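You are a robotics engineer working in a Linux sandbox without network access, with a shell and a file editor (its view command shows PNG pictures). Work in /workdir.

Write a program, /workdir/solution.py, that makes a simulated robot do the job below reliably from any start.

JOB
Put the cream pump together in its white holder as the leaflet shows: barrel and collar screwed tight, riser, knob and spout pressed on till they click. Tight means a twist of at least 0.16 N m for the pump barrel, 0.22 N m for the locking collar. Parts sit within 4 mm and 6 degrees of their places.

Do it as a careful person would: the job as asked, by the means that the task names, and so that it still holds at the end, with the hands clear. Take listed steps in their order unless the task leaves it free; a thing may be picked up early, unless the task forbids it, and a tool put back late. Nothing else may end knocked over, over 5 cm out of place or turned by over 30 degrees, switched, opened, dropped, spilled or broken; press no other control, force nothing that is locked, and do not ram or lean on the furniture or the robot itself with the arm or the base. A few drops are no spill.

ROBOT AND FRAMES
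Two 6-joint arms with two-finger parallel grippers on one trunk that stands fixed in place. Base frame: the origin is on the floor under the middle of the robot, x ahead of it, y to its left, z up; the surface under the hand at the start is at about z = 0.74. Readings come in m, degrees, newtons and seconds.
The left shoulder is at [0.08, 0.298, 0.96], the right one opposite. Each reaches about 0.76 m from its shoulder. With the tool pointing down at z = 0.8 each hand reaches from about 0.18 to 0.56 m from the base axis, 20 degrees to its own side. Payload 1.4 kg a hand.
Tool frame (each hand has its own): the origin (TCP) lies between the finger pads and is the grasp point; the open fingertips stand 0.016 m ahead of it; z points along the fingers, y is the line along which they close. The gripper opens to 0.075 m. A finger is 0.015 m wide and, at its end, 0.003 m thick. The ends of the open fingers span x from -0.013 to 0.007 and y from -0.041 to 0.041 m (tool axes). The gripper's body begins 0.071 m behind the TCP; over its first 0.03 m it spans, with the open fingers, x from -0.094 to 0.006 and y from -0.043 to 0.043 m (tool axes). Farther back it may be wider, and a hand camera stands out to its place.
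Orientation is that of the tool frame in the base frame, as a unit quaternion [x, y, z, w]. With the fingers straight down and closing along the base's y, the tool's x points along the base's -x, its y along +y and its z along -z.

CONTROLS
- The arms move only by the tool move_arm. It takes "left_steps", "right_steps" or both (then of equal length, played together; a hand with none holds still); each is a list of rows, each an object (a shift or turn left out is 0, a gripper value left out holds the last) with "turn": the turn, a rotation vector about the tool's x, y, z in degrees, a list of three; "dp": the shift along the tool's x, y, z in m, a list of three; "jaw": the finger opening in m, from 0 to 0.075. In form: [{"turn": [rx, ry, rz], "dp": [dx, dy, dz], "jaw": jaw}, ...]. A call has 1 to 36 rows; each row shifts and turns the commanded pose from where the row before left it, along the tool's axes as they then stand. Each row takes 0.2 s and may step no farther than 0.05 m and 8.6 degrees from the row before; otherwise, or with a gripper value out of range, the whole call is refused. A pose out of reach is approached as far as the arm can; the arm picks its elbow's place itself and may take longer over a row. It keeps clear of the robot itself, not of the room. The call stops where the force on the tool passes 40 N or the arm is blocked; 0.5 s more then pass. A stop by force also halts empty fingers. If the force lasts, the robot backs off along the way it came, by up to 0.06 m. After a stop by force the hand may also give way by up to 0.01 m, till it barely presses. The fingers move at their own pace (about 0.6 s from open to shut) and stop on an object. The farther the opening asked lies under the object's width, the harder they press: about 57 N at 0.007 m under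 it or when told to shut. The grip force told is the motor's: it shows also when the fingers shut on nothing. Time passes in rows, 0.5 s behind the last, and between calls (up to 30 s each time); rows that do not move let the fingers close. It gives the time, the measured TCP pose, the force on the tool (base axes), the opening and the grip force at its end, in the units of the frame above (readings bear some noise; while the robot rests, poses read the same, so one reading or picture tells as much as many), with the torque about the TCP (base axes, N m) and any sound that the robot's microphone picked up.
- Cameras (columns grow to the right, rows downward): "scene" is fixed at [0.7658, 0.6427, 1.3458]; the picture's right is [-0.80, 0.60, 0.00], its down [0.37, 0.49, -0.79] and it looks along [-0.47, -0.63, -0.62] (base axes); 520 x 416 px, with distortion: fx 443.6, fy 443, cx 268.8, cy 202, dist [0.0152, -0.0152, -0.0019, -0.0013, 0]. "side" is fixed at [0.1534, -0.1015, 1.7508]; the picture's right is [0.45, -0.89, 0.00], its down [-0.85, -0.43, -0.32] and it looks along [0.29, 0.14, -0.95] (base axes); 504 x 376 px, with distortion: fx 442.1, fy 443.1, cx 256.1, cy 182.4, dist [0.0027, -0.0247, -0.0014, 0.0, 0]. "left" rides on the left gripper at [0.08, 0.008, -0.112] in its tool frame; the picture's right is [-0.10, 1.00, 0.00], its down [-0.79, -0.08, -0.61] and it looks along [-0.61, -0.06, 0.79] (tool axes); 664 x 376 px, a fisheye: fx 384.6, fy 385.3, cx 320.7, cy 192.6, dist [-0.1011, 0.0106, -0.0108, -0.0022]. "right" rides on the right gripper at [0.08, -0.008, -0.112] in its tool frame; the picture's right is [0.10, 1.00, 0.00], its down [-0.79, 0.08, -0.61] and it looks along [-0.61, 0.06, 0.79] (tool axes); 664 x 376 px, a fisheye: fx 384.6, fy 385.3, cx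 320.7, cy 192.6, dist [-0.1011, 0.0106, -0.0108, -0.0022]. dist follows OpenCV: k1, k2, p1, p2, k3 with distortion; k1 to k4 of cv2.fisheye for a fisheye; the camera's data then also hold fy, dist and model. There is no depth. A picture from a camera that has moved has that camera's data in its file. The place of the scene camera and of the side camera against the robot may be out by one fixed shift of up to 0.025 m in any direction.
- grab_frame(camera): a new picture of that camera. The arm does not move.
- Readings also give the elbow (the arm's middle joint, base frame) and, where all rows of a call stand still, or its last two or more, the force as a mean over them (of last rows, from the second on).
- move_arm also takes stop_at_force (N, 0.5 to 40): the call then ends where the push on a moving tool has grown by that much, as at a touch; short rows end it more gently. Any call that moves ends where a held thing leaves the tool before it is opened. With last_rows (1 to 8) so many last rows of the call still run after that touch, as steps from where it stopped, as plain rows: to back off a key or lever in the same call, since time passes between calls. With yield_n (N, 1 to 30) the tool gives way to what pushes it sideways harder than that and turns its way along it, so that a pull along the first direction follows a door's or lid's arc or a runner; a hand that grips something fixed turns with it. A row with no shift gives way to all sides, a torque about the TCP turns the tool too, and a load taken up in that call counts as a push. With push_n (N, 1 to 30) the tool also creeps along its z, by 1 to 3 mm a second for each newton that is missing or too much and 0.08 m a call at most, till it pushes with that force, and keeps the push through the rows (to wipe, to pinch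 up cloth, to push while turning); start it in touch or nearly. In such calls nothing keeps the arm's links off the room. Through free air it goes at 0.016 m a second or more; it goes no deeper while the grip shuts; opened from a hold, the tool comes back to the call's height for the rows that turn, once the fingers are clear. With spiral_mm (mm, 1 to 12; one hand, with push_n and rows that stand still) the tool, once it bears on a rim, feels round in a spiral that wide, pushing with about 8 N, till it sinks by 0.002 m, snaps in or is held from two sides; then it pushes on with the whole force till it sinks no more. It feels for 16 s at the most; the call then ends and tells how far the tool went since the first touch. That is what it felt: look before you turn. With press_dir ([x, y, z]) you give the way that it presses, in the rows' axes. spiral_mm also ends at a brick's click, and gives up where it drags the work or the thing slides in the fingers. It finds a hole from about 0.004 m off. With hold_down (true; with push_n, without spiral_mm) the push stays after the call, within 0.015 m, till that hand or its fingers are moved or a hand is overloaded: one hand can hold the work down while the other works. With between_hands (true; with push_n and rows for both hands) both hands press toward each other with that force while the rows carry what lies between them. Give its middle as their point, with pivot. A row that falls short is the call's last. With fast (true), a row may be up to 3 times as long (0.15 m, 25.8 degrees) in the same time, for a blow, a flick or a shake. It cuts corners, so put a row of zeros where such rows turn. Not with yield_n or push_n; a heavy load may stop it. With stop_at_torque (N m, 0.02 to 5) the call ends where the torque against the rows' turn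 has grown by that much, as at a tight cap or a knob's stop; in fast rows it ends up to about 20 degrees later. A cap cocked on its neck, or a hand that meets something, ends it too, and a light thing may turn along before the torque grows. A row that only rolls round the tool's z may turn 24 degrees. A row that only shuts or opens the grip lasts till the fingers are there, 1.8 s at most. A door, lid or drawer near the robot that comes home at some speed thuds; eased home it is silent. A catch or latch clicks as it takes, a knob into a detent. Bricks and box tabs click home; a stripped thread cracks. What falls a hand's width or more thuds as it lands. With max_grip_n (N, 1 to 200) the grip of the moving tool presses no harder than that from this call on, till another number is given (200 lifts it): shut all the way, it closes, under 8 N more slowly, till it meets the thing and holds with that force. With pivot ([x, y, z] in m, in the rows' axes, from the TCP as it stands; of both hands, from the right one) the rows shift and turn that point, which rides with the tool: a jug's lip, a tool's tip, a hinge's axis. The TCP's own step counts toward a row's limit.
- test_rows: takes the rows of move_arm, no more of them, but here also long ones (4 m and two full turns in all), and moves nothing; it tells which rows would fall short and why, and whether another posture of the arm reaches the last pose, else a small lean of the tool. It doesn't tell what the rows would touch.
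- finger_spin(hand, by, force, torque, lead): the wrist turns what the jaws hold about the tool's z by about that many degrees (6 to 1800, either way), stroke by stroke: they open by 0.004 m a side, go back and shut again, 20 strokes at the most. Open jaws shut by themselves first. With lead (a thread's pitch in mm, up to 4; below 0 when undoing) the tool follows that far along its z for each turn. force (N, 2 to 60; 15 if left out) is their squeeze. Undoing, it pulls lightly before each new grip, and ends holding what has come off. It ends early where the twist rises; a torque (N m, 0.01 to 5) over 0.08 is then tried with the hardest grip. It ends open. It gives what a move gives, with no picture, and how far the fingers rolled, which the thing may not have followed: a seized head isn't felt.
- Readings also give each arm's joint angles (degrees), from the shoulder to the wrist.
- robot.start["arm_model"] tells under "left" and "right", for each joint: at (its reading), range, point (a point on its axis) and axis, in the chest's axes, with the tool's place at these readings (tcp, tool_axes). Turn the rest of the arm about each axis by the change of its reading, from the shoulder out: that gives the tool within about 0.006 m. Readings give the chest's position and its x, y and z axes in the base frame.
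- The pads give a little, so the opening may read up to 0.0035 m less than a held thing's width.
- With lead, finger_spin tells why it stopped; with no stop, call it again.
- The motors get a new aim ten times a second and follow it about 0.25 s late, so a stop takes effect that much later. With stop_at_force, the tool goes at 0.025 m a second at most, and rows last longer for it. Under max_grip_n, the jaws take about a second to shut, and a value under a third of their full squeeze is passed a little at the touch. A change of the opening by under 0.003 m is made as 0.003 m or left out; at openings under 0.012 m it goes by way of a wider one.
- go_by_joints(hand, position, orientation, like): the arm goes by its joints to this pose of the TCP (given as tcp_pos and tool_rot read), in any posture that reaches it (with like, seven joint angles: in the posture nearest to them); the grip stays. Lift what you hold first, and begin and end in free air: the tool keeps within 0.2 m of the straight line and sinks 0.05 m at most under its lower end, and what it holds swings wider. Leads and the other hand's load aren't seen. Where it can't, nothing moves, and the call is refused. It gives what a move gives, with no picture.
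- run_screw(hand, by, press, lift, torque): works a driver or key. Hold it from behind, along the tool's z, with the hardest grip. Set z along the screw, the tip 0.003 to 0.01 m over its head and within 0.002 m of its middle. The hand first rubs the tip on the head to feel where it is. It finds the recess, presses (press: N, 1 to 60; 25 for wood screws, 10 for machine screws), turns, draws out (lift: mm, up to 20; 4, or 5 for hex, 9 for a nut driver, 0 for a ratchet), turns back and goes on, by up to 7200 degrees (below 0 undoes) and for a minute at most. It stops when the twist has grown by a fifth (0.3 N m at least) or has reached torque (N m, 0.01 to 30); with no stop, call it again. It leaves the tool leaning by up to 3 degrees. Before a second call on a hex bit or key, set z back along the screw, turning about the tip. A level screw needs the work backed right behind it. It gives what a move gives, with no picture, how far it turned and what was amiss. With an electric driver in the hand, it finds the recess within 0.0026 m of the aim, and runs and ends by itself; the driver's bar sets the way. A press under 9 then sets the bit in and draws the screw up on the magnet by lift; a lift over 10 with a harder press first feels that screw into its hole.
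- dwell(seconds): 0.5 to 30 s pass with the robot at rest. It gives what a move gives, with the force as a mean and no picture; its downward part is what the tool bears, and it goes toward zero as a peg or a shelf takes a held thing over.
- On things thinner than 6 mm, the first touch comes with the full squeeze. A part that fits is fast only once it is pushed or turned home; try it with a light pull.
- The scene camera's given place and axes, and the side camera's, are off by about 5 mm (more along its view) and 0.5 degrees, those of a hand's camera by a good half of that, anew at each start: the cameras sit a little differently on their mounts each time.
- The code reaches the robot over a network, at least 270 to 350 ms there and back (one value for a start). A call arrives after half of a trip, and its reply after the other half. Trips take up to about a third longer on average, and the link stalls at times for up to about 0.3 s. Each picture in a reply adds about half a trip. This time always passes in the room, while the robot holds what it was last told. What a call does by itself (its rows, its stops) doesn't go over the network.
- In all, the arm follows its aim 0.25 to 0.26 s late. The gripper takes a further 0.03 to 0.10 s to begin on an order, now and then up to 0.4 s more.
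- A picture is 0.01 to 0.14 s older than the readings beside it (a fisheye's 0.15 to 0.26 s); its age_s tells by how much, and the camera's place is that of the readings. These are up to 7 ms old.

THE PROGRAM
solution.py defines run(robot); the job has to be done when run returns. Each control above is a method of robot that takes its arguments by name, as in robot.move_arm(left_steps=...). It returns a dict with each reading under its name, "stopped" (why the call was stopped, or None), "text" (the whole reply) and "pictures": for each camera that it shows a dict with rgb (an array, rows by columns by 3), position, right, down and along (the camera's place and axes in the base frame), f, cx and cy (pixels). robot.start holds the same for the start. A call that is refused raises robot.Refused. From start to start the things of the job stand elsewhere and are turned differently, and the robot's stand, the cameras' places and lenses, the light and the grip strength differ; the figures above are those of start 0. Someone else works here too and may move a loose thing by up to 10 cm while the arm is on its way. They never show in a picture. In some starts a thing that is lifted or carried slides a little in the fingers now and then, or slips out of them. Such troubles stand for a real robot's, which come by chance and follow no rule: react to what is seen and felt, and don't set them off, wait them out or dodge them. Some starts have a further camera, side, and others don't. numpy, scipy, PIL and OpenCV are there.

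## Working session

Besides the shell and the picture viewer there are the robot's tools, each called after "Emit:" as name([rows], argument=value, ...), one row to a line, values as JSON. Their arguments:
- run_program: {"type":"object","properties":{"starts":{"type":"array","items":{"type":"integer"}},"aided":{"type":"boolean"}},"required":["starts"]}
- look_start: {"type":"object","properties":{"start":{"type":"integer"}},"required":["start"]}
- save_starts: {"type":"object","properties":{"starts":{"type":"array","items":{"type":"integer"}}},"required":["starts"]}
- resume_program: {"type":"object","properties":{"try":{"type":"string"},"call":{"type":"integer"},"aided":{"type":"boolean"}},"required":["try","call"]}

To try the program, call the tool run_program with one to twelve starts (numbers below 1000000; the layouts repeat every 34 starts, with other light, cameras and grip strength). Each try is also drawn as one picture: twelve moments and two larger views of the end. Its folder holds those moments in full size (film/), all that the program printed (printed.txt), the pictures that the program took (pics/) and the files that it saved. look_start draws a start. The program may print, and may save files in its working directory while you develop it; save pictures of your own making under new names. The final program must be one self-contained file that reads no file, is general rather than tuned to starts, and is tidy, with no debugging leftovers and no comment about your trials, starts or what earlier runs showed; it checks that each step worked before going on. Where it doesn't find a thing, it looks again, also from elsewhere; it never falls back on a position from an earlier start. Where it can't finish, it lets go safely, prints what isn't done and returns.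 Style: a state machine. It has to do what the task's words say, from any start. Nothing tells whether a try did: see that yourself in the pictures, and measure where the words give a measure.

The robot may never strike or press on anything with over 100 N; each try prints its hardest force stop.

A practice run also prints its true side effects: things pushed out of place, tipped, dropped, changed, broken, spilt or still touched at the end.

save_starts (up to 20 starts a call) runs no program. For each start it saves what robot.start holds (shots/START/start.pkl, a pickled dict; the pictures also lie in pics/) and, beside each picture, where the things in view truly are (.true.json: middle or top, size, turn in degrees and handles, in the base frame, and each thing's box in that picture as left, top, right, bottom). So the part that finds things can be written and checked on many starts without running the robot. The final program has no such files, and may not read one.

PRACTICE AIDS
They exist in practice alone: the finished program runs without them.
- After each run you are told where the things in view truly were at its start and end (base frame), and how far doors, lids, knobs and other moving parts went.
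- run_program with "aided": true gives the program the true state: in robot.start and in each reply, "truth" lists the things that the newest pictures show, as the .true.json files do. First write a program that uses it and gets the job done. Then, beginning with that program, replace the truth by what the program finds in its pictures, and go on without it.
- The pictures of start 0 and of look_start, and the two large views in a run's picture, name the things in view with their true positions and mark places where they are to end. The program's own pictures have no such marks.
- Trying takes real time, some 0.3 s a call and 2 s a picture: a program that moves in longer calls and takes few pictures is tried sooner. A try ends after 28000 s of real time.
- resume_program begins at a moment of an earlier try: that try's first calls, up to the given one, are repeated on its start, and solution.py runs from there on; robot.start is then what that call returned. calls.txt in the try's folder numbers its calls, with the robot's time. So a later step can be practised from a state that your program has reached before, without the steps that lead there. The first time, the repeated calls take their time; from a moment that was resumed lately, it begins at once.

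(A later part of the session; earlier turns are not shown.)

```bash
cd /workdir && cat src/70_cell.py src/72_join.py
```

```text
# ---------------------------------------------------------------------------------------------
# Skills: looking, picking up and putting down.
# ---------------------------------------------------------------------------------------------

# Postures of the left arm from which its camera sees its half of the table.
SURVEY = np.array([[-40, 5, 110, 80, -10, -45], [-20, 40, 65, 65, 20, -90], [-5, 5, 120, 45, 40, -100],
                   [25, 35, 80, 60, 35, -95], [5, 35, 65, 80, -20, 95], [-30, 35, 80, 65, -40, 95],
                   [-10, -15, 135, 50, -40, 90], [-40, -25, 150, 25, -35, 95]]) * DEG
NARROW = 0.014      # an opening at which the fingers hide little


class Handler:
    def __init__(self, robot):
        self.world = World(robot.start)
        self.things = self.world.things
        self.arms = {name: Arm(robot, self.world, hand) for name, hand in self.world.hands.items()}
        for name, arm in self.arms.items():
            arm.partner = self.arms[self.world.other(arm.hand).name]
            self.world.match_fingers(arm.hand, Picture(robot.start["pictures"][name], arm.hand.gap))
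        self.chance = np.random.default_rng(0)

    def calibrate(self):
        for arm in self.arms.values():
            arm.jaws(NARROW)
            self.world.match_fingers(arm.hand, arm.picture())

    def survey(self, variety):
        """Looks over the whole table. `variety` moves the viewpoints off their usual places."""
        views = []
        try:
            for arm in self.arms.values():
                arm.park()
            for arm in self.arms.values():
                side = arm.hand.side
                for posture in SURVEY * (side, 1, 1, 1, side, side):
                    posture = posture + variety * self.chance.uniform(-1, 1, 6) * (10, 0, 0, 4, 8, 15) * DEG
                    if arm.go(posture, NARROW):
                        views.append(View(self.world, arm.hand, arm.picture()).keep())
                arm.park()
            if views:
                take_stock(self.world, views)
        finally:
            self.world.belief.dismiss(len(views))

    def look(self, arm, *things):
        return self.world.learn(View(self.world, arm.hand, arm.picture()), *things)

    def sees(self, arm, thing):
        """Looks for a thing where it is believed to be, and then farther round."""
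        view = View(self.world, arm.hand, arm.picture())
        fit, = self.world.learn(view, thing)
        if fit.share < GOOD_FIT:
            fit, = self.world.match([(view, thing)], 12 * thing.wobble())
        return fit.share > GOOD_FIT

    def watch(self, arm, points, but, other_eye, slope=0.45, skip=0):
        """Brings an arm's camera to look down at these points, across another eye's line of sight."""
        theirs = unit((points.mean(0) - other_eye) * (1, 1, 0))

        def preference(views):
            return 1.5 * ((views @ theirs) / length(views[:, :2])) ** 2 + 4 * (views[:, 2] + slope) ** 2

        postures = viewpoints(self.world, arm.hand, points, preference, but)
        return any(arm.go(posture, OPEN) for posture in (postures[skip:] + postures[:skip])[:6])

    def seek(self, arm, thing):
        """Looks for a thing from where the hand is, and failing that from elsewhere."""
        if self.sees(arm, thing):
            return True
        return self.watch(arm, thing.landmarks(), [thing], arm.hand.camera.pose()[:3, 3], 0.7) and self.sees(arm, thing)

    def grip(self, arm, thing, grasp):
        def tool(height=0.0):
            return shifted(z=height) @ thing.pose() @ grasp.tool

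        def come_above():
            arm.travel(arm.above(tool(), grasp.opening, 12 * MM), grasp.opening)
            return arm.hand.posture()

        arm.partner.park()
        above = come_above()
        thing.doubt((1, 1, 2), (2, 2, 0.5))
        if not self.seek(arm, thing):
            thing.lose()
            raise Setback(f"the {thing.name} is not where it was")
        if abs(arm.hand.posture() - above).max() > 10 * DEG:
            come_above()
        if self.world.terrain().room(arm.hand, arm.posture_for(tool())[None], grasp.opening) < -2.5 * MM:
            raise Setback(f"no room to grip the {thing.name}")
        for height in (0.012, 0):
            arm.settle(tool(height), 1.5 * MM, tries=2)
            self.look(arm, thing)
        arm.settle(tool(), 1 * MM, tries=3)
        if not -0.0045 < arm.jaws(SHUT) - grasp.width < 0.002:
            arm.jaws(grasp.opening)
            thing.lose()
            raise Setback(f"missed the {thing.name}")
        self.take_over(arm, thing, grasp)

    @staticmethod
    def take_over(arm, thing, grasp):
        """The pads have drawn the part into their middle, and parallel to them."""
        local, origin = seen(arm.hand, thing), thing.pose()
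        point = carry(local, grasp.point)
        across = unit(EY - local[:3, 2] * local[1, 2]) if grasp.round else local[:3, :3] @ grasp.tool[:3, 1]
        thing.reset(arm.hand, shifted(y=-point[1]) @ about(point, swing(across, EY)) @ local)
        thing.loosen(spread((1, 2, 1.5), (1, 0.3, 1)), arm.hand.pose() @ shifted(*point * (1, 0, 1)))
        arm.load, arm.grasp, arm.origin = thing, grasp, origin

    def pick(self, arm, thing, grasp):
        self.grip(arm, thing, grasp)
        arm.glide(shifted(z=0.028) @ arm.hand.pose(), step=0.01)
        arm.trim()
        self.check_hold(arm)

    def check_hold(self, arm):
        """A held thing may slide between the pads."""
        arm.load.loosen(spread((0.3, 2, 0.3), (2, 0.1, 2)), arm.hand.pose())
        return self.sees(arm, arm.load)

    def bring(self, arm, place):
        """Carries the held thing to this pose in free air."""
        arm.travel(arm.posture_for(arm.tool_for(place)))
        self.check_hold(arm)

    def set_down(self, arm, place):
        thing = arm.load
        self.bring(arm, shifted(z=0.025) @ place)
        arm.settle(arm.tool_for(shifted(z=0.008) @ place), 1.5 * MM, tries=3)
        for _ in range(12):
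            if (arm.push(-2 * MM * EZ, step=1.1 * MM) or arm.strain()[2] > 3.5 * MM
                    or thing.centre()[2] < carry(place, thing.shape.centre)[2] - 1.5 * MM):
                break
        arm.release(None)
        thing.doubt(2, 1.5)
        self.sees(arm, thing)


# ---------------------------------------------------------------------------------------------
# Skills: fitting a part into the pump.
# ---------------------------------------------------------------------------------------------

PITCH = 3 * MM
TIGHT = 0.55    # N m as read, which includes up to 0.2 N m of the joints' friction
SPIRAL_ANGLES = np.sqrt(np.arange(48) * 4 * np.pi)
SPIRAL = np.c_[np.cos(SPIRAL_ANGLES), np.sin(SPIRAL_ANGLES), 0 * SPIRAL_ANGLES] * SPIRAL_ANGLES[:, None] * 0.19 * MM
NEARBY = np.mgrid[-16:17, -16:17, 0:1].reshape(3, -1).T * 0.25 * MM


def swung(tool, point, angle):
    return about(point, turned(EZ, angle)) @ tool


class Fitter(Handler):
    def __init__(self, robot):
        super().__init__(robot)
        self.built = []

    def suppose_seated(self, step, least=(0, 0, 0)):
        """Takes a part to be on its seat to within its play, or to within `least` if that is more."""
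        thing, (turn, sideways, height) = self.things[step.part], np.maximum(step.play, least)
        thing.reset(self.things[step.base], step.local)
        thing.doubt((turn, turn, min(turn, 1)), (sideways, sideways, height))

    def refresh(self):
        """Any work on the pump may shift its parts within their play."""
        for step in self.built:
            self.suppose_seated(step)

    def seat_of(self, step):
        """Where the part of a step belongs. A round part may stay turned as it is."""
        thing, seat = self.things[step.part], self.things[step.base].pose() @ step.local
        if thing.parent and thing.shape in SYMMETRIC:
            turn = seat[:3, :3].T @ thing.pose()[:3, :3]
            seat = seat @ turned(EZ, np.arctan2(turn[1, 0] - turn[0, 1], turn[0, 0] + turn[1, 1]))
        return seat

    def offset(self, step):
        """Where the part is, from its seat."""
        return carry(inverse(self.seat_of(step)), self.things[step.part].pose()[:3, 3])

    def height(self, step):
        return self.offset(step)[2]

    def offer(self, arm, step, attempt):
        """Holds the part just over its opening, while the other hand's camera looks on."""
        ring = round_about(0.02, 0.016) * 0.02
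        points = carry(self.seat_of(step), np.vstack([ring + EZ * (step.clear + z) * MM for z in (-25, 25)]))
        if arm.load.shape is not BALL:
            self.watch(arm.partner, points, [self.things[step.base], arm.load],
                       arm.hand.camera.pose()[:3, 3], skip=8 * attempt)
        self.compare(arm, step)
        self.align(arm, step, (step.clear + 4) * MM)

    def compare(self, arm, step):
        """Looks at the held part and its base. Tells by how much the belief was off."""
        before = self.offset(step)
        for eye in (arm,) if arm.partner.parked() else (arm, arm.partner):
            self.look(eye, self.things[step.base], arm.load)
        return length((self.offset(step) - before)[:2])

    def align(self, arm, step, height):
        """Brings the part to this height over its seat, by sight."""
        def settle():
            arm.settle(arm.tool_for(self.seat_of(step) @ shifted(z=height)), point=arm.load.local[:3, 3], tries=3)

        for _ in range(3):
            settle()
            if self.compare(arm, step) < 0.7 * MM:
                break
        settle()

    def withdraw(self, arm, step):
        arm.ease()
        arm.push(EZ * ((step.clear + 15) * MM - self.height(step)), step=8 * MM)
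        arm.trim()
        self.check_hold(arm)

    def lower(self, arm, step):
        """Lowers the part, and feels for the opening wherever it is caught on a rim."""
        searches = 0
        for _ in range(50):
            left = self.height(step) - step.low * MM
            depth = min(6 * MM, max(left, 0) + 3 * MM)
            if arm.push(EZ * (arm.strain()[2] - depth), step=3 * MM):
                break
            if self.height(step) < (step.low + 3) * MM:
                if depth < 6 * MM or arm.strain()[2] > 3 * MM:
                    return True
            elif arm.strain()[2] > 4 * MM:
                searches += 1
                if searches > 4 or not (self.feel if step.base == "holder" else self.peck)(arm, step):
                    break
        return False

    def feel(self, arm, step):
        """Slides the part over the rim in a spiral, pressing lightly, till it sinks."""
        rim = self.height(step)
        offset = (self.seat_of(step) - arm.load.pose())[:3, 3] * (1, 1, 0)
        middle = shifted(*(arm.strain() + offset - 3.2 * MM * EZ)) @ arm.command
        for piece in np.array_split(SPIRAL, 8):
            if arm.play([shifted(*shift) @ middle for shift in piece]):
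                return False
            if self.height(step) < rim - 1.8 * MM:
                arm.push(arm.strain() * (1, 1, 0))
                return True
        return False

    def peck(self, arm, step):
        """Takes a new look, and then sets the part down on the likeliest spot of the rim that is
        left, till it sinks. Sliding would rock the pump."""
        touch = arm.hand.reading[2, 3]
        arm.push(EZ * (arm.strain()[2] + 5 * MM))
        self.align(arm, step, self.height(step))
        rim = self.height(step) + touch - arm.hand.reading[2, 3]
        odds, bias = np.exp(-0.5 * (length(NEARBY) / (1.5 * MM)) ** 2), 0
        for _ in range(24):
            aim = NEARBY[odds.argmax()]
            place = self.seat_of(step) @ shifted(*(aim - bias + rim * EZ))
            over = arm.hand.reading_at(arm.posture_for(arm.tool_for(place)))
            lifted = shifted(z=over[2, 3] + 5 * MM - arm.command[2, 3]) @ arm.command
            if arm.play([lifted] + [shifted(z=rise * MM) @ over for rise in (5, 2, -1, -3, -5)]):
                return False
            if self.height(step) < rim - 1.5 * MM:
                return True
            landed = self.offset(step) * (1, 1, 0)
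            odds *= 1 - 0.8 * np.exp(-0.5 * (length(NEARBY - landed) / (0.8 * MM)) ** 2)
            bias += 0.3 * (landed - aim)
        return False

    def free_arc(self, arm, tool, axis):
        """How far the open hand can turn about an upright through this point, clockwise and back."""
        angles = np.arange(-150, 151, 5) * DEG
        postures = arm.hand.kinematics.solve(np.array([swung(tool, axis, angle) for angle in angles]))
        free = arm.hand.leeway(postures) > 3 * DEG
        terrain = self.world.terrain([arm.load], arm.partner.hand)
        free[free] = terrain.room(arm.hand, postures[free], arm.grasp.opening - 2 * MM) > -1 * MM
        return [sign * 5 * DEG * np.argmin(np.r_[free[30 + sign::sign], False]) for sign in (-1, 1)]

    def screw(self, arm, step):
        """Turns the part clockwise about its axis, stroke by stroke, till it is tight."""
        arm.partner.park()
        thing, hand, seat = arm.load, arm.hand, self.seat_of(step)
        self.refresh()
        tool, axis, top = arm.tool_for(seat), seat[:3, 3], min(self.height(step), step.low * MM)
        end, start = self.free_arc(arm, shifted(z=top / 2) @ tool, axis)
        if start - end < 40 * DEG:
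            raise Setback(f"no room to turn the {step.part}")
        angle, turned_by, torque, careful = 0, 0, 0, 0

        def path(first, last, press=0):
            height = max(top - turned_by / (2 * np.pi) * PITCH, 0) - press
            angles = np.linspace(first, last, 2 + int(abs(last - first) / (7 * DEG)))[1:]
            return [shifted(z=height) @ swung(tool, axis, angle) for angle in angles]

        while torque < TIGHT:
            careful = 4 if torque > 0.23 else careful - 1
            piece = 2.5 * DEG if careful > 0 else 16 * DEG
            if angle - piece < end:
                arm.glide(*path(angle, angle))
                arm.jaws(arm.grasp.opening - 2 * MM)
                thing.attach(self.things[step.base])
                arm.glide(*path(angle, start))
                arm.trim()
                arm.settle(*path(start, start), 1 * MM, tries=2)
                arm.jaws(SHUT)
                thing.reset(hand, inverse(hand.pose()) @ thing.pose())
                angle = start
            if arm.glide(*path(angle, angle - piece, 5 * MM)) or turned_by > 4.5 * 2 * np.pi:
                raise Setback(f"the {step.part} does not get tight")
            angle, turned_by, torque = angle - piece, turned_by + piece, arm.torque_about(axis)

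    def press(self, arm, step):
        """Pushes the part down harder and harder till it clicks. The wrist gives way under the
        load and would tip the pump over, so the command is moved against that."""
        hand = arm.hand
        for _ in range(30):
            if arm.clicked or arm.force()[2] > 34 or self.height(step) < -12 * MM:
                break
            place = arm.load.pose()
            upright = self.seat_of(step) @ shifted(z=self.height(step))
            back = blend(place, upright, 0.7) @ inverse(place) @ hand.pose()
            rates = hand.kinematics.rates(hand.posture())
            give = rates[3:].T @ (hand.pose()[2, :3] * -1.5) / STIFFNESS
            give += np.linalg.solve(rates, to_twist(inverse(hand.pose()) @ back))
            if arm.play([hand.nominal.forward(hand.nominal.solve(arm.command, 0) + give)]):
                break
        if not arm.clicked:
            raise Setback(f"the {step.part} does not click")

    def misfit(self, step):
        """How far the part is off its seat: sideways, in height, and in angle."""
        twist = to_twist(inverse(self.seat_of(step)) @ self.things[step.part].pose())
        return length(twist[3:5]), abs(twist[5]), length(twist[:3])

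    def seated(self, step):
        (sideways, height, angle), (turn, _, rise) = self.misfit(step), step.play
        return sideways < 3.5 * MM and height < 3 * max(rise, 1) * MM and angle < max(3 * turn, 5) * DEG

    def measure(self, arm, step):
        """Looks from one side after another where the part that was let go has come to rest, till
        it is seen on its seat. Tells whether it is seen at all."""
        thing, base = self.things[step.part], self.things[step.base]
        self.refresh()
        self.suppose_seated(step)
        if step.hidden:
            arm.partner.park()
            return self.peers_in(arm, step)
        points, found = thing.landmarks(), None
        for attempt in range(arm.partner.parked(), 4):
            self.suppose_seated(step, (1.5, 1, 3.5))
            if attempt:
                arm.partner.park()
                self.watch(arm, points, [thing], arm.hand.camera.pose()[:3, 3], skip=3 * attempt - 3)
            _, fit = self.look(arm if attempt else arm.partner, base, thing)
            if fit.share > GOOD_FIT and thing.height_doubt() < 1.5 * MM:
                found = thing.local
                if self.seated(step):
                    return True
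        if found is not None:
            thing.local = found
        return found is not None

    def peers_in(self, arm, step):
        thing = self.things[step.part]
        points = thing.landmarks()
        self.watch(arm, points[points[:, 2] > thing.centre()[2]], [thing], arm.hand.camera.pose()[:3, 3], 1.5)
        self.look(arm, self.things[step.base], thing)
        return True
```

```bash
cd /workdir && cat src/20_camera.py src/25_fit.py src/40_world.py
```

```text
# ---------------------------------------------------------------------------------------------
# Pictures, and the fit of a shape's outline to them.
# ---------------------------------------------------------------------------------------------

class Lens:
    def __init__(self, data):
        self.focal = np.array([data["f"], data["fy"]])
        self.centre = np.array([data["cx"], data["cy"]])
        self.bend = np.r_[np.asarray(data["dist"])[::-1], 1]
        self.size = np.array(np.shape(data["rgb"])[1::-1])

    def project(self, points):
        off_axis = length(points[..., :2]) + 1e-12
        angle = np.arctan2(off_axis, points[..., 2])
        radius = angle * np.polyval(self.bend, np.minimum(angle, 1.1) ** 2)
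        return points[..., :2] * (radius / off_axis)[..., None] * self.focal + self.centre

    def ray(self, pixels):
        flat = (np.asarray(pixels, float) - self.centre) / self.focal
        angle = radius = length(flat)
        for _ in range(10):
            angle = radius / np.polyval(self.bend, np.minimum(angle, 1.1) ** 2)
        return np.concatenate([unit(flat) * np.sin(angle)[..., None], np.cos(angle)[..., None]], -1)

    def shows(self, pixels, margin=3):
        within = ((pixels > margin) & (pixels < self.size - 1 - margin)).all(-1)
        return within & (length((pixels - self.centre) / self.focal) < 0.85)


class Picture(Lens):
    """A fisheye picture with the opening of the fingers in it."""

    def __init__(self, data, gap):
        super().__init__(data)
        self.rgb, self.gap = np.asarray(data["rgb"]), gap

    @property
    @lru_cache(maxsize=4)
    def slopes(self):
        """The colour gradients along the columns and rows, and the size of their grain."""
        smooth = cv2.GaussianBlur(self.rgb.astype(np.float32), (0, 0), 0.8)
        slopes = [cv2.Scharr(smooth, -1, dx, 1 - dx, scale=1 / 32) for dx in (1, 0)]
        unclipped = (smooth.max(2) < 245) & (smooth.max(2) > 50)
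        return *slopes, float(np.median(abs(slopes[0][unclipped])))


def sample(image, pixels):
    if not len(pixels):
        return np.zeros(pixels.shape[:-1] + image.shape[2:], image.dtype)
    flat = pixels.reshape(len(pixels), -1, 2).astype(np.float32)
    values = cv2.remap(image, flat, None, cv2.INTER_LINEAR, borderMode=cv2.BORDER_REPLICATE)
    return values.reshape(pixels.shape[:-1] + image.shape[2:])


# The change of colour on leaving a shape of that tone.
LEAVING = {"dark": (0.33, 0.33, 0.33), "blue": (0.7, 0, -0.7), "red": (-0.3, 0.55, 0.4)}


class Trace:
    """An outline laid over a picture, with the likeliest edges across each of its points."""
    CHOICES = 4

    def __init__(self, picture, shape, outline, relative):
        self.picture, self.shape, self.outline = picture, shape, outline
        points = carry(relative, outline.points)
        self.pixels = picture.project(points)
        self.scale = picture.focal[0] / length(carry(relative, shape.centre))
        moves = np.stack([picture.project(points + 1e-4 * axis) - self.pixels
                          for axis in relative[:3, :3].T], 1) / 1e-4
        self.stride = np.einsum("nkp,nk->np", moves, outline.ways) * shape.step
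        across = unit(self.stride[:, ::-1] * (1, -1))
        outward = np.einsum("nkp,nk,np->n", moves, outline.normals, across)
        self.across = across * np.where(outward < 0, -1, 1)[:, None]
        rate = np.einsum("nkp,np->nk", moves, self.across)
        self.jacobian = np.c_[np.cross(outline.points, rate), rate]
        self.weights = np.minimum(length(self.stride) / 8, 1)
        if shape.tone in LEAVING:
            self.weights *= np.where(outline.outer, 1, 0.4)
        elif shape.tone == "coil":
            self.weights *= outline.outer

    def slopes(self, offsets, strides):
        """The colour gradients across and along each point, at offsets across and strides along."""
        pixels = (self.pixels[:, None, None] + self.across[:, None, None] * offsets[:, None]
                  + self.stride[:, None, None] * np.array(strides)[:, None, None])
        gx, gy = (sample(image, pixels) for image in self.picture.slopes[:2])
        nx, ny = self.across.T[..., None, None, None]
        return gx * nx + gy * ny, gy * nx - gx * ny

    def contrast(self, offsets):
        """The strength of an edge of the expected kind at these offsets across each point."""
        normal, sideways = (slope.mean(1) for slope in self.slopes(offsets, (-0.4, 0, 0.4)))
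        strength = length(normal) / 3 ** 0.5
        if self.shape.tone == "coil":
            return self.coil_contrast(offsets, strength)
        if self.shape.tone in LEAVING:
            strength = np.where(self.outline.outer[:, None], normal @ LEAVING[self.shape.tone], strength)
        return strength - 0.7 * length(sideways) / 3 ** 0.5

    def coil_contrast(self, offsets, strength):
        """A spring ends where its turns do: it is busy within and calm without."""
        turns = abs(self.slopes(offsets, np.linspace(-1.7, 1.7, 9))[1].mean(-1)).mean(1)
        sides = -14 * np.gradient(np.sqrt(turns + self.picture.slopes[2]), offsets, axis=1)
        beyond = np.max([abs(self.slopes(offsets + gap, (0,))[0].mean((1, 3)))
                         for gap in 3 + np.arange(5) * MM * self.scale], 0)
        ends = (strength - beyond) * self.outline.outer[:, None]
        return np.where(abs(self.outline.ways[:, 2:]) > 0.5, sides, ends)

    def search(self, reach):
        offsets = np.arange(-reach - 1.5, reach + 1.6, 0.5)
        contrast = np.maximum(self.contrast(offsets), 0)
        before, here, after = contrast[:, :-2], contrast[:, 1:-1], contrast[:, 2:]
        peaks = np.where((here > before) & (here >= after), here, 0)
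        places = offsets[1:-1] + 0.25 * (before - after) / np.minimum(before - 2 * here + after, -1e-6)
        faint = 0.8 + 2 * self.picture.slopes[2]
        merit = peaks ** 2 / (peaks ** 2 + faint ** 2) * (0.6 + 0.4 * peaks / (peaks + 4 * faint))
        best = np.argsort(-merit, 1)[:, :self.CHOICES]
        self.merits = np.take_along_axis(merit, best, 1)
        self.offsets = np.where(self.merits > 0, np.take_along_axis(places, best, 1), 0)

    def affinity(self, twists, blur):
        misses = self.offsets - (twists @ self.jacobian.T)[..., None]
        return self.merits * np.exp(-0.5 * (misses / blur) ** 2)

    def pull(self, twists, blur):
        """The normal equations that draw each of these twists toward the edges near it."""
        share = self.affinity(twists, blur) ** 2
        share *= self.weights[:, None] / (share.sum(-1, keepdims=True) + 0.05) / blur ** 2
        return ((self.jacobian.T * share.sum(-1)[:, None]) @ self.jacobian,
                (share * self.offsets).sum(-1) @ self.jacobian)

    def support(self, twists, blur=1.2):
        """The weight of the points that lie on an edge."""
        return self.affinity(twists, blur).max(-1) @ self.weights


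@dataclass
class Fit:
    relative: np.ndarray        # the shape's pose in the camera's frame
    information: np.ndarray
    support: float              # how much of the outline lies on edges
    expected: float             # how much of it is in view

    @property
    def share(self):
        return self.support / (self.expected + 0.5)


def seen_outline(picture, shape, relative, screens):
    """The outline less what is out of the picture or behind the screens (shape, pose)."""
    outline = shape.outline(inverse(relative)[:3, 3])
    points = carry(relative, outline.points + 0.3 * MM * outline.normals)
    keep = picture.shows(picture.project(points))
    for screen, place in screens:
        centre = carry(place, screen.centre)
        near = keep & (length(np.cross(unit(points), centre)) < screen.radius)
        if near.any():
            far = 2 if shape is SPRING and screen is BARREL else 1      # its mouth looks like a turn
            hidden = screen.thickness(inverse(place)[:3, 3], points[near] @ place[:3, :3], 0, far)
            keep[near] = hidden < 0.02 * MM
    return outline[keep]


def trace_of(picture, shape, relative, screens):
    return Trace(picture, shape, seen_outline(picture, shape, relative, screens), relative)


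def fit_outlines(guesses, prior):
    """The poses at which some shapes lie best on the edges in pictures. Each guess is a picture, a
    shape, its pose and its screens, and `prior` is the joint covariance of the poses' twists."""
    stiffness, root = np.linalg.inv(prior), np.linalg.cholesky(prior)
    parts = [slice(6 * index, 6 * index + 6) for index in range(len(guesses))]
    draws = np.random.default_rng(0).normal(size=(150, len(prior)))
    draws[0], twist = 0, np.zeros(len(prior))
    for stage in range(3):
        traces = [trace_of(picture, shape, relative @ from_twist(twist[part]), screens)
                  for (picture, shape, relative, screens), part in zip(guesses, parts)]
        doubt = np.concatenate([length(trace.jacobian @ root[part]) for trace, part in zip(traces, parts)])
        reach = np.clip(2.5 * np.percentile(doubt, 80) / 4 ** stage, 3, 45) if len(doubt) else 3
        for trace in traces:
            trace.search(reach)
        steps = draws[:int(reach * 5) - 14] @ root.T / 4 ** stage
        for blur in np.geomspace(max(1.2, reach / 7), 0.7, 6 if len(steps) > 1 else 3):
            information, pull = np.zeros((len(steps), *prior.shape)), np.zeros(steps.shape)
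            for trace, part in zip(traces, parts):
                information[:, part, part], pull[:, part] = trace.pull(steps[:, part], blur)
            steps = np.linalg.solve(information + stiffness, (pull - stiffness @ twist)[..., None])[..., 0]
        support = np.array([trace.support(steps[:, part]) for trace, part in zip(traces, parts)])
        best = np.argmax(support.sum(0) - 0.5 * (((twist + steps) @ stiffness) * (twist + steps)).sum(1))
        for part in parts:
            twist[part] = to_twist(from_twist(twist[part]) @ from_twist(steps[best, part]))
        if reach == 3:
            break
    return [Fit(guess[2] @ from_twist(twist[part]), information[best, part, part], found, trace.weights.sum())
            for guess, part, found, trace in zip(guesses, parts, support[:, best], traces)]


def slack_of(shape, relative):
    """What the fit of a shape may be wrong by as a whole, as its model isn't exact."""
    toward = inverse(relative)[:3, 3] - shape.centre
    slack = np.diag(spread(0.25, 0.15) ** 2)
    slack[3:, 3:] += np.outer(toward, toward) * (0.25 * MM / shape.radius) ** 2
    return slack * (16 if shape.tone == "coil" else 1)


SHAPES = {"holder": HOLDER, "left board": BOARD, "right board": BOARD, "leaflet": LEAFLET,
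          "body": BODY, "first ball": BALL, "second ball": BALL, "barrel": BARREL, "riser": RISER,
          "spring": SPRING, "plunger": PLUNGER, "cover": COVER, "collar": COLLAR, "knob": KNOB,
          "spout": SPOUT}
FITTINGS = {"left board": LEFT_RESTS, "right board": RIGHT_RESTS, "holder": SCREWS}
GOOD_FIT = 0.42
WORKPLACE = 0.51    # how far the parts may lie to either side of the holder


class View:
    """A picture with its camera's frame and the pieces of the robot that may be in it."""

    def __init__(self, world, hand, picture):
        self.hand, self.camera, self.picture = hand, hand.camera, picture
        back = inverse(hand.camera.pose())
        self.robot = [(shape, back @ place) for shape, place in hand.pieces()[1:4] + world.other(hand).pieces()]

    def keep(self):
        """Gives the view a frame of its own, so that it stays of use when the hand moves on."""
        self.camera = Frame(self.hand.belief, self.camera, np.eye(4), np.zeros(6))
        self.camera.attach(None)
        return self

    def wobble(self):
        if self.camera is self.hand.camera:
            return self.hand.wobble()
        return self.camera.unseen_move(spread(0.2, 1), self.camera.pose())

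    def shows(self, thing):
        points = carry(seen(self.camera, thing), thing.shape.skin[::7])
        return (self.picture.shows(self.picture.project(points)) & (length(points) < 0.45)).mean() > 0.1


class World:
    def __init__(self, start):
        self.belief = Belief()
        self.hands = {name: Hand(self.belief, name, start) for name in ("left", "right")}
        self.things = {name: Thing(self.belief, name, shape) for name, shape in SHAPES.items()}

    def known(self):
        return [thing for thing in self.things.values() if thing.known]

    def loose(self):
        """The parts that aren't built in yet."""
        return [thing for thing in self.things.values() if thing.shape in GRIPS and thing.parent is None]

    def pieces(self, but=()):
        """The shapes of the known things with their poses."""
        things = [thing for thing in self.known() if thing not in but]
        return ([(thing.shape, thing.pose()) for thing in things]
                + [(FITTINGS[thing.name], thing.pose()) for thing in things if thing.name in FITTINGS])

    def other(self, hand):
        return self.hands["right" if hand.name == "left" else "left"]

    def middle(self):
        """The y of the middle of this job's place. Others work to both sides of it."""
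        return self.things["holder"].pose()[1, 3]

    def terrain(self, but=(), hand=None):
        """What is in the way: the things, the surroundings and perhaps one hand with its arm."""
        neighbours = [(NEIGHBOUR, shifted(y=self.middle() + side * (WORKPLACE + 0.21))) for side in (-1, 1)]
        return Terrain([(CHEST, np.eye(4)), (NECK, np.eye(4)), *neighbours, *self.pieces(but),
                        *(hand.pieces() if hand else ())])

    def screens(self, view, but=()):
        """All that may hide something in a view, in its camera's frame."""
        back = inverse(view.camera.pose())
        return [(shape, back @ place) for shape, place in self.pieces(but)] + view.robot

    def fit(self, sights, wobble):
        """Fits things to views all together. Each sight is a view and a thing."""
        guesses = [(view.picture, thing.shape, seen(view.camera, thing), self.screens(view, [thing]))
                   for view, thing in sights]
        rows = np.vstack([self.belief.between(view.camera, thing)[1] for view, thing in sights])
        slack = block_diag(*(slack_of(*guess[1:3]) for guess in guesses))
        return fit_outlines(guesses, rows @ (self.belief.covariance + 6 * wobble) @ rows.T + slack)

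    def match(self, sights, wobble):
        """Fits things to views, and learns from those that fit."""
        fits = self.fit(sights, wobble)
        good = [((view.camera, thing), fit, slack_of(thing.shape, fit.relative))
                for (view, thing), fit in zip(sights, fits) if fit.share > GOOD_FIT]
        if good:
            pairs, good_fits, slacks = zip(*good)
            self.belief.observe(pairs, good_fits, block_diag(*slacks), wobble)
        return fits

    def learn(self, view, *things):
        """Places the camera by the things at rest, and then fits each of these."""
        resting = [thing for thing in self.known() if not thing.held() and thing not in things
                   and thing.shape is not LEAFLET and view.shows(thing)]
        anchors = [thing for thing in resting + list(things) if not thing.held() and thing.shape is not BALL]
        fits = dict(zip(anchors, self.match([(view, thing) for thing in anchors], view.wobble()))) if anchors else {}
        for thing in things:
            if thing not in fits or fits[thing].share < GOOD_FIT:
                wobble = thing.wobble() + (thing.parent.wobble() if thing.held() and thing.parent is not view.hand else 0)
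                fits[thing], = self.match([(view, thing)], wobble)
        return [fits[thing] for thing in things]

    def match_fingers(self, hand, picture):
        """Learns from the fingers in the picture how the camera sits on the hand."""
        jaws = Shape("dark", finger(-1, picture.gap / MM) + finger(1, picture.gap / MM))
        relative, rows = self.belief.between(hand.camera, hand)
        slack = np.diag(spread(0.1, 0.15) ** 2)
        prior = 2 * rows @ self.belief.covariance @ rows.T + slack
        fit, = fit_outlines([(picture, jaws, relative, [(PALM, relative)])], prior)
        if fit.share > 0.4:
            self.belief.observe([(hand.camera, hand)], [fit], slack, 0)
        return fit
```

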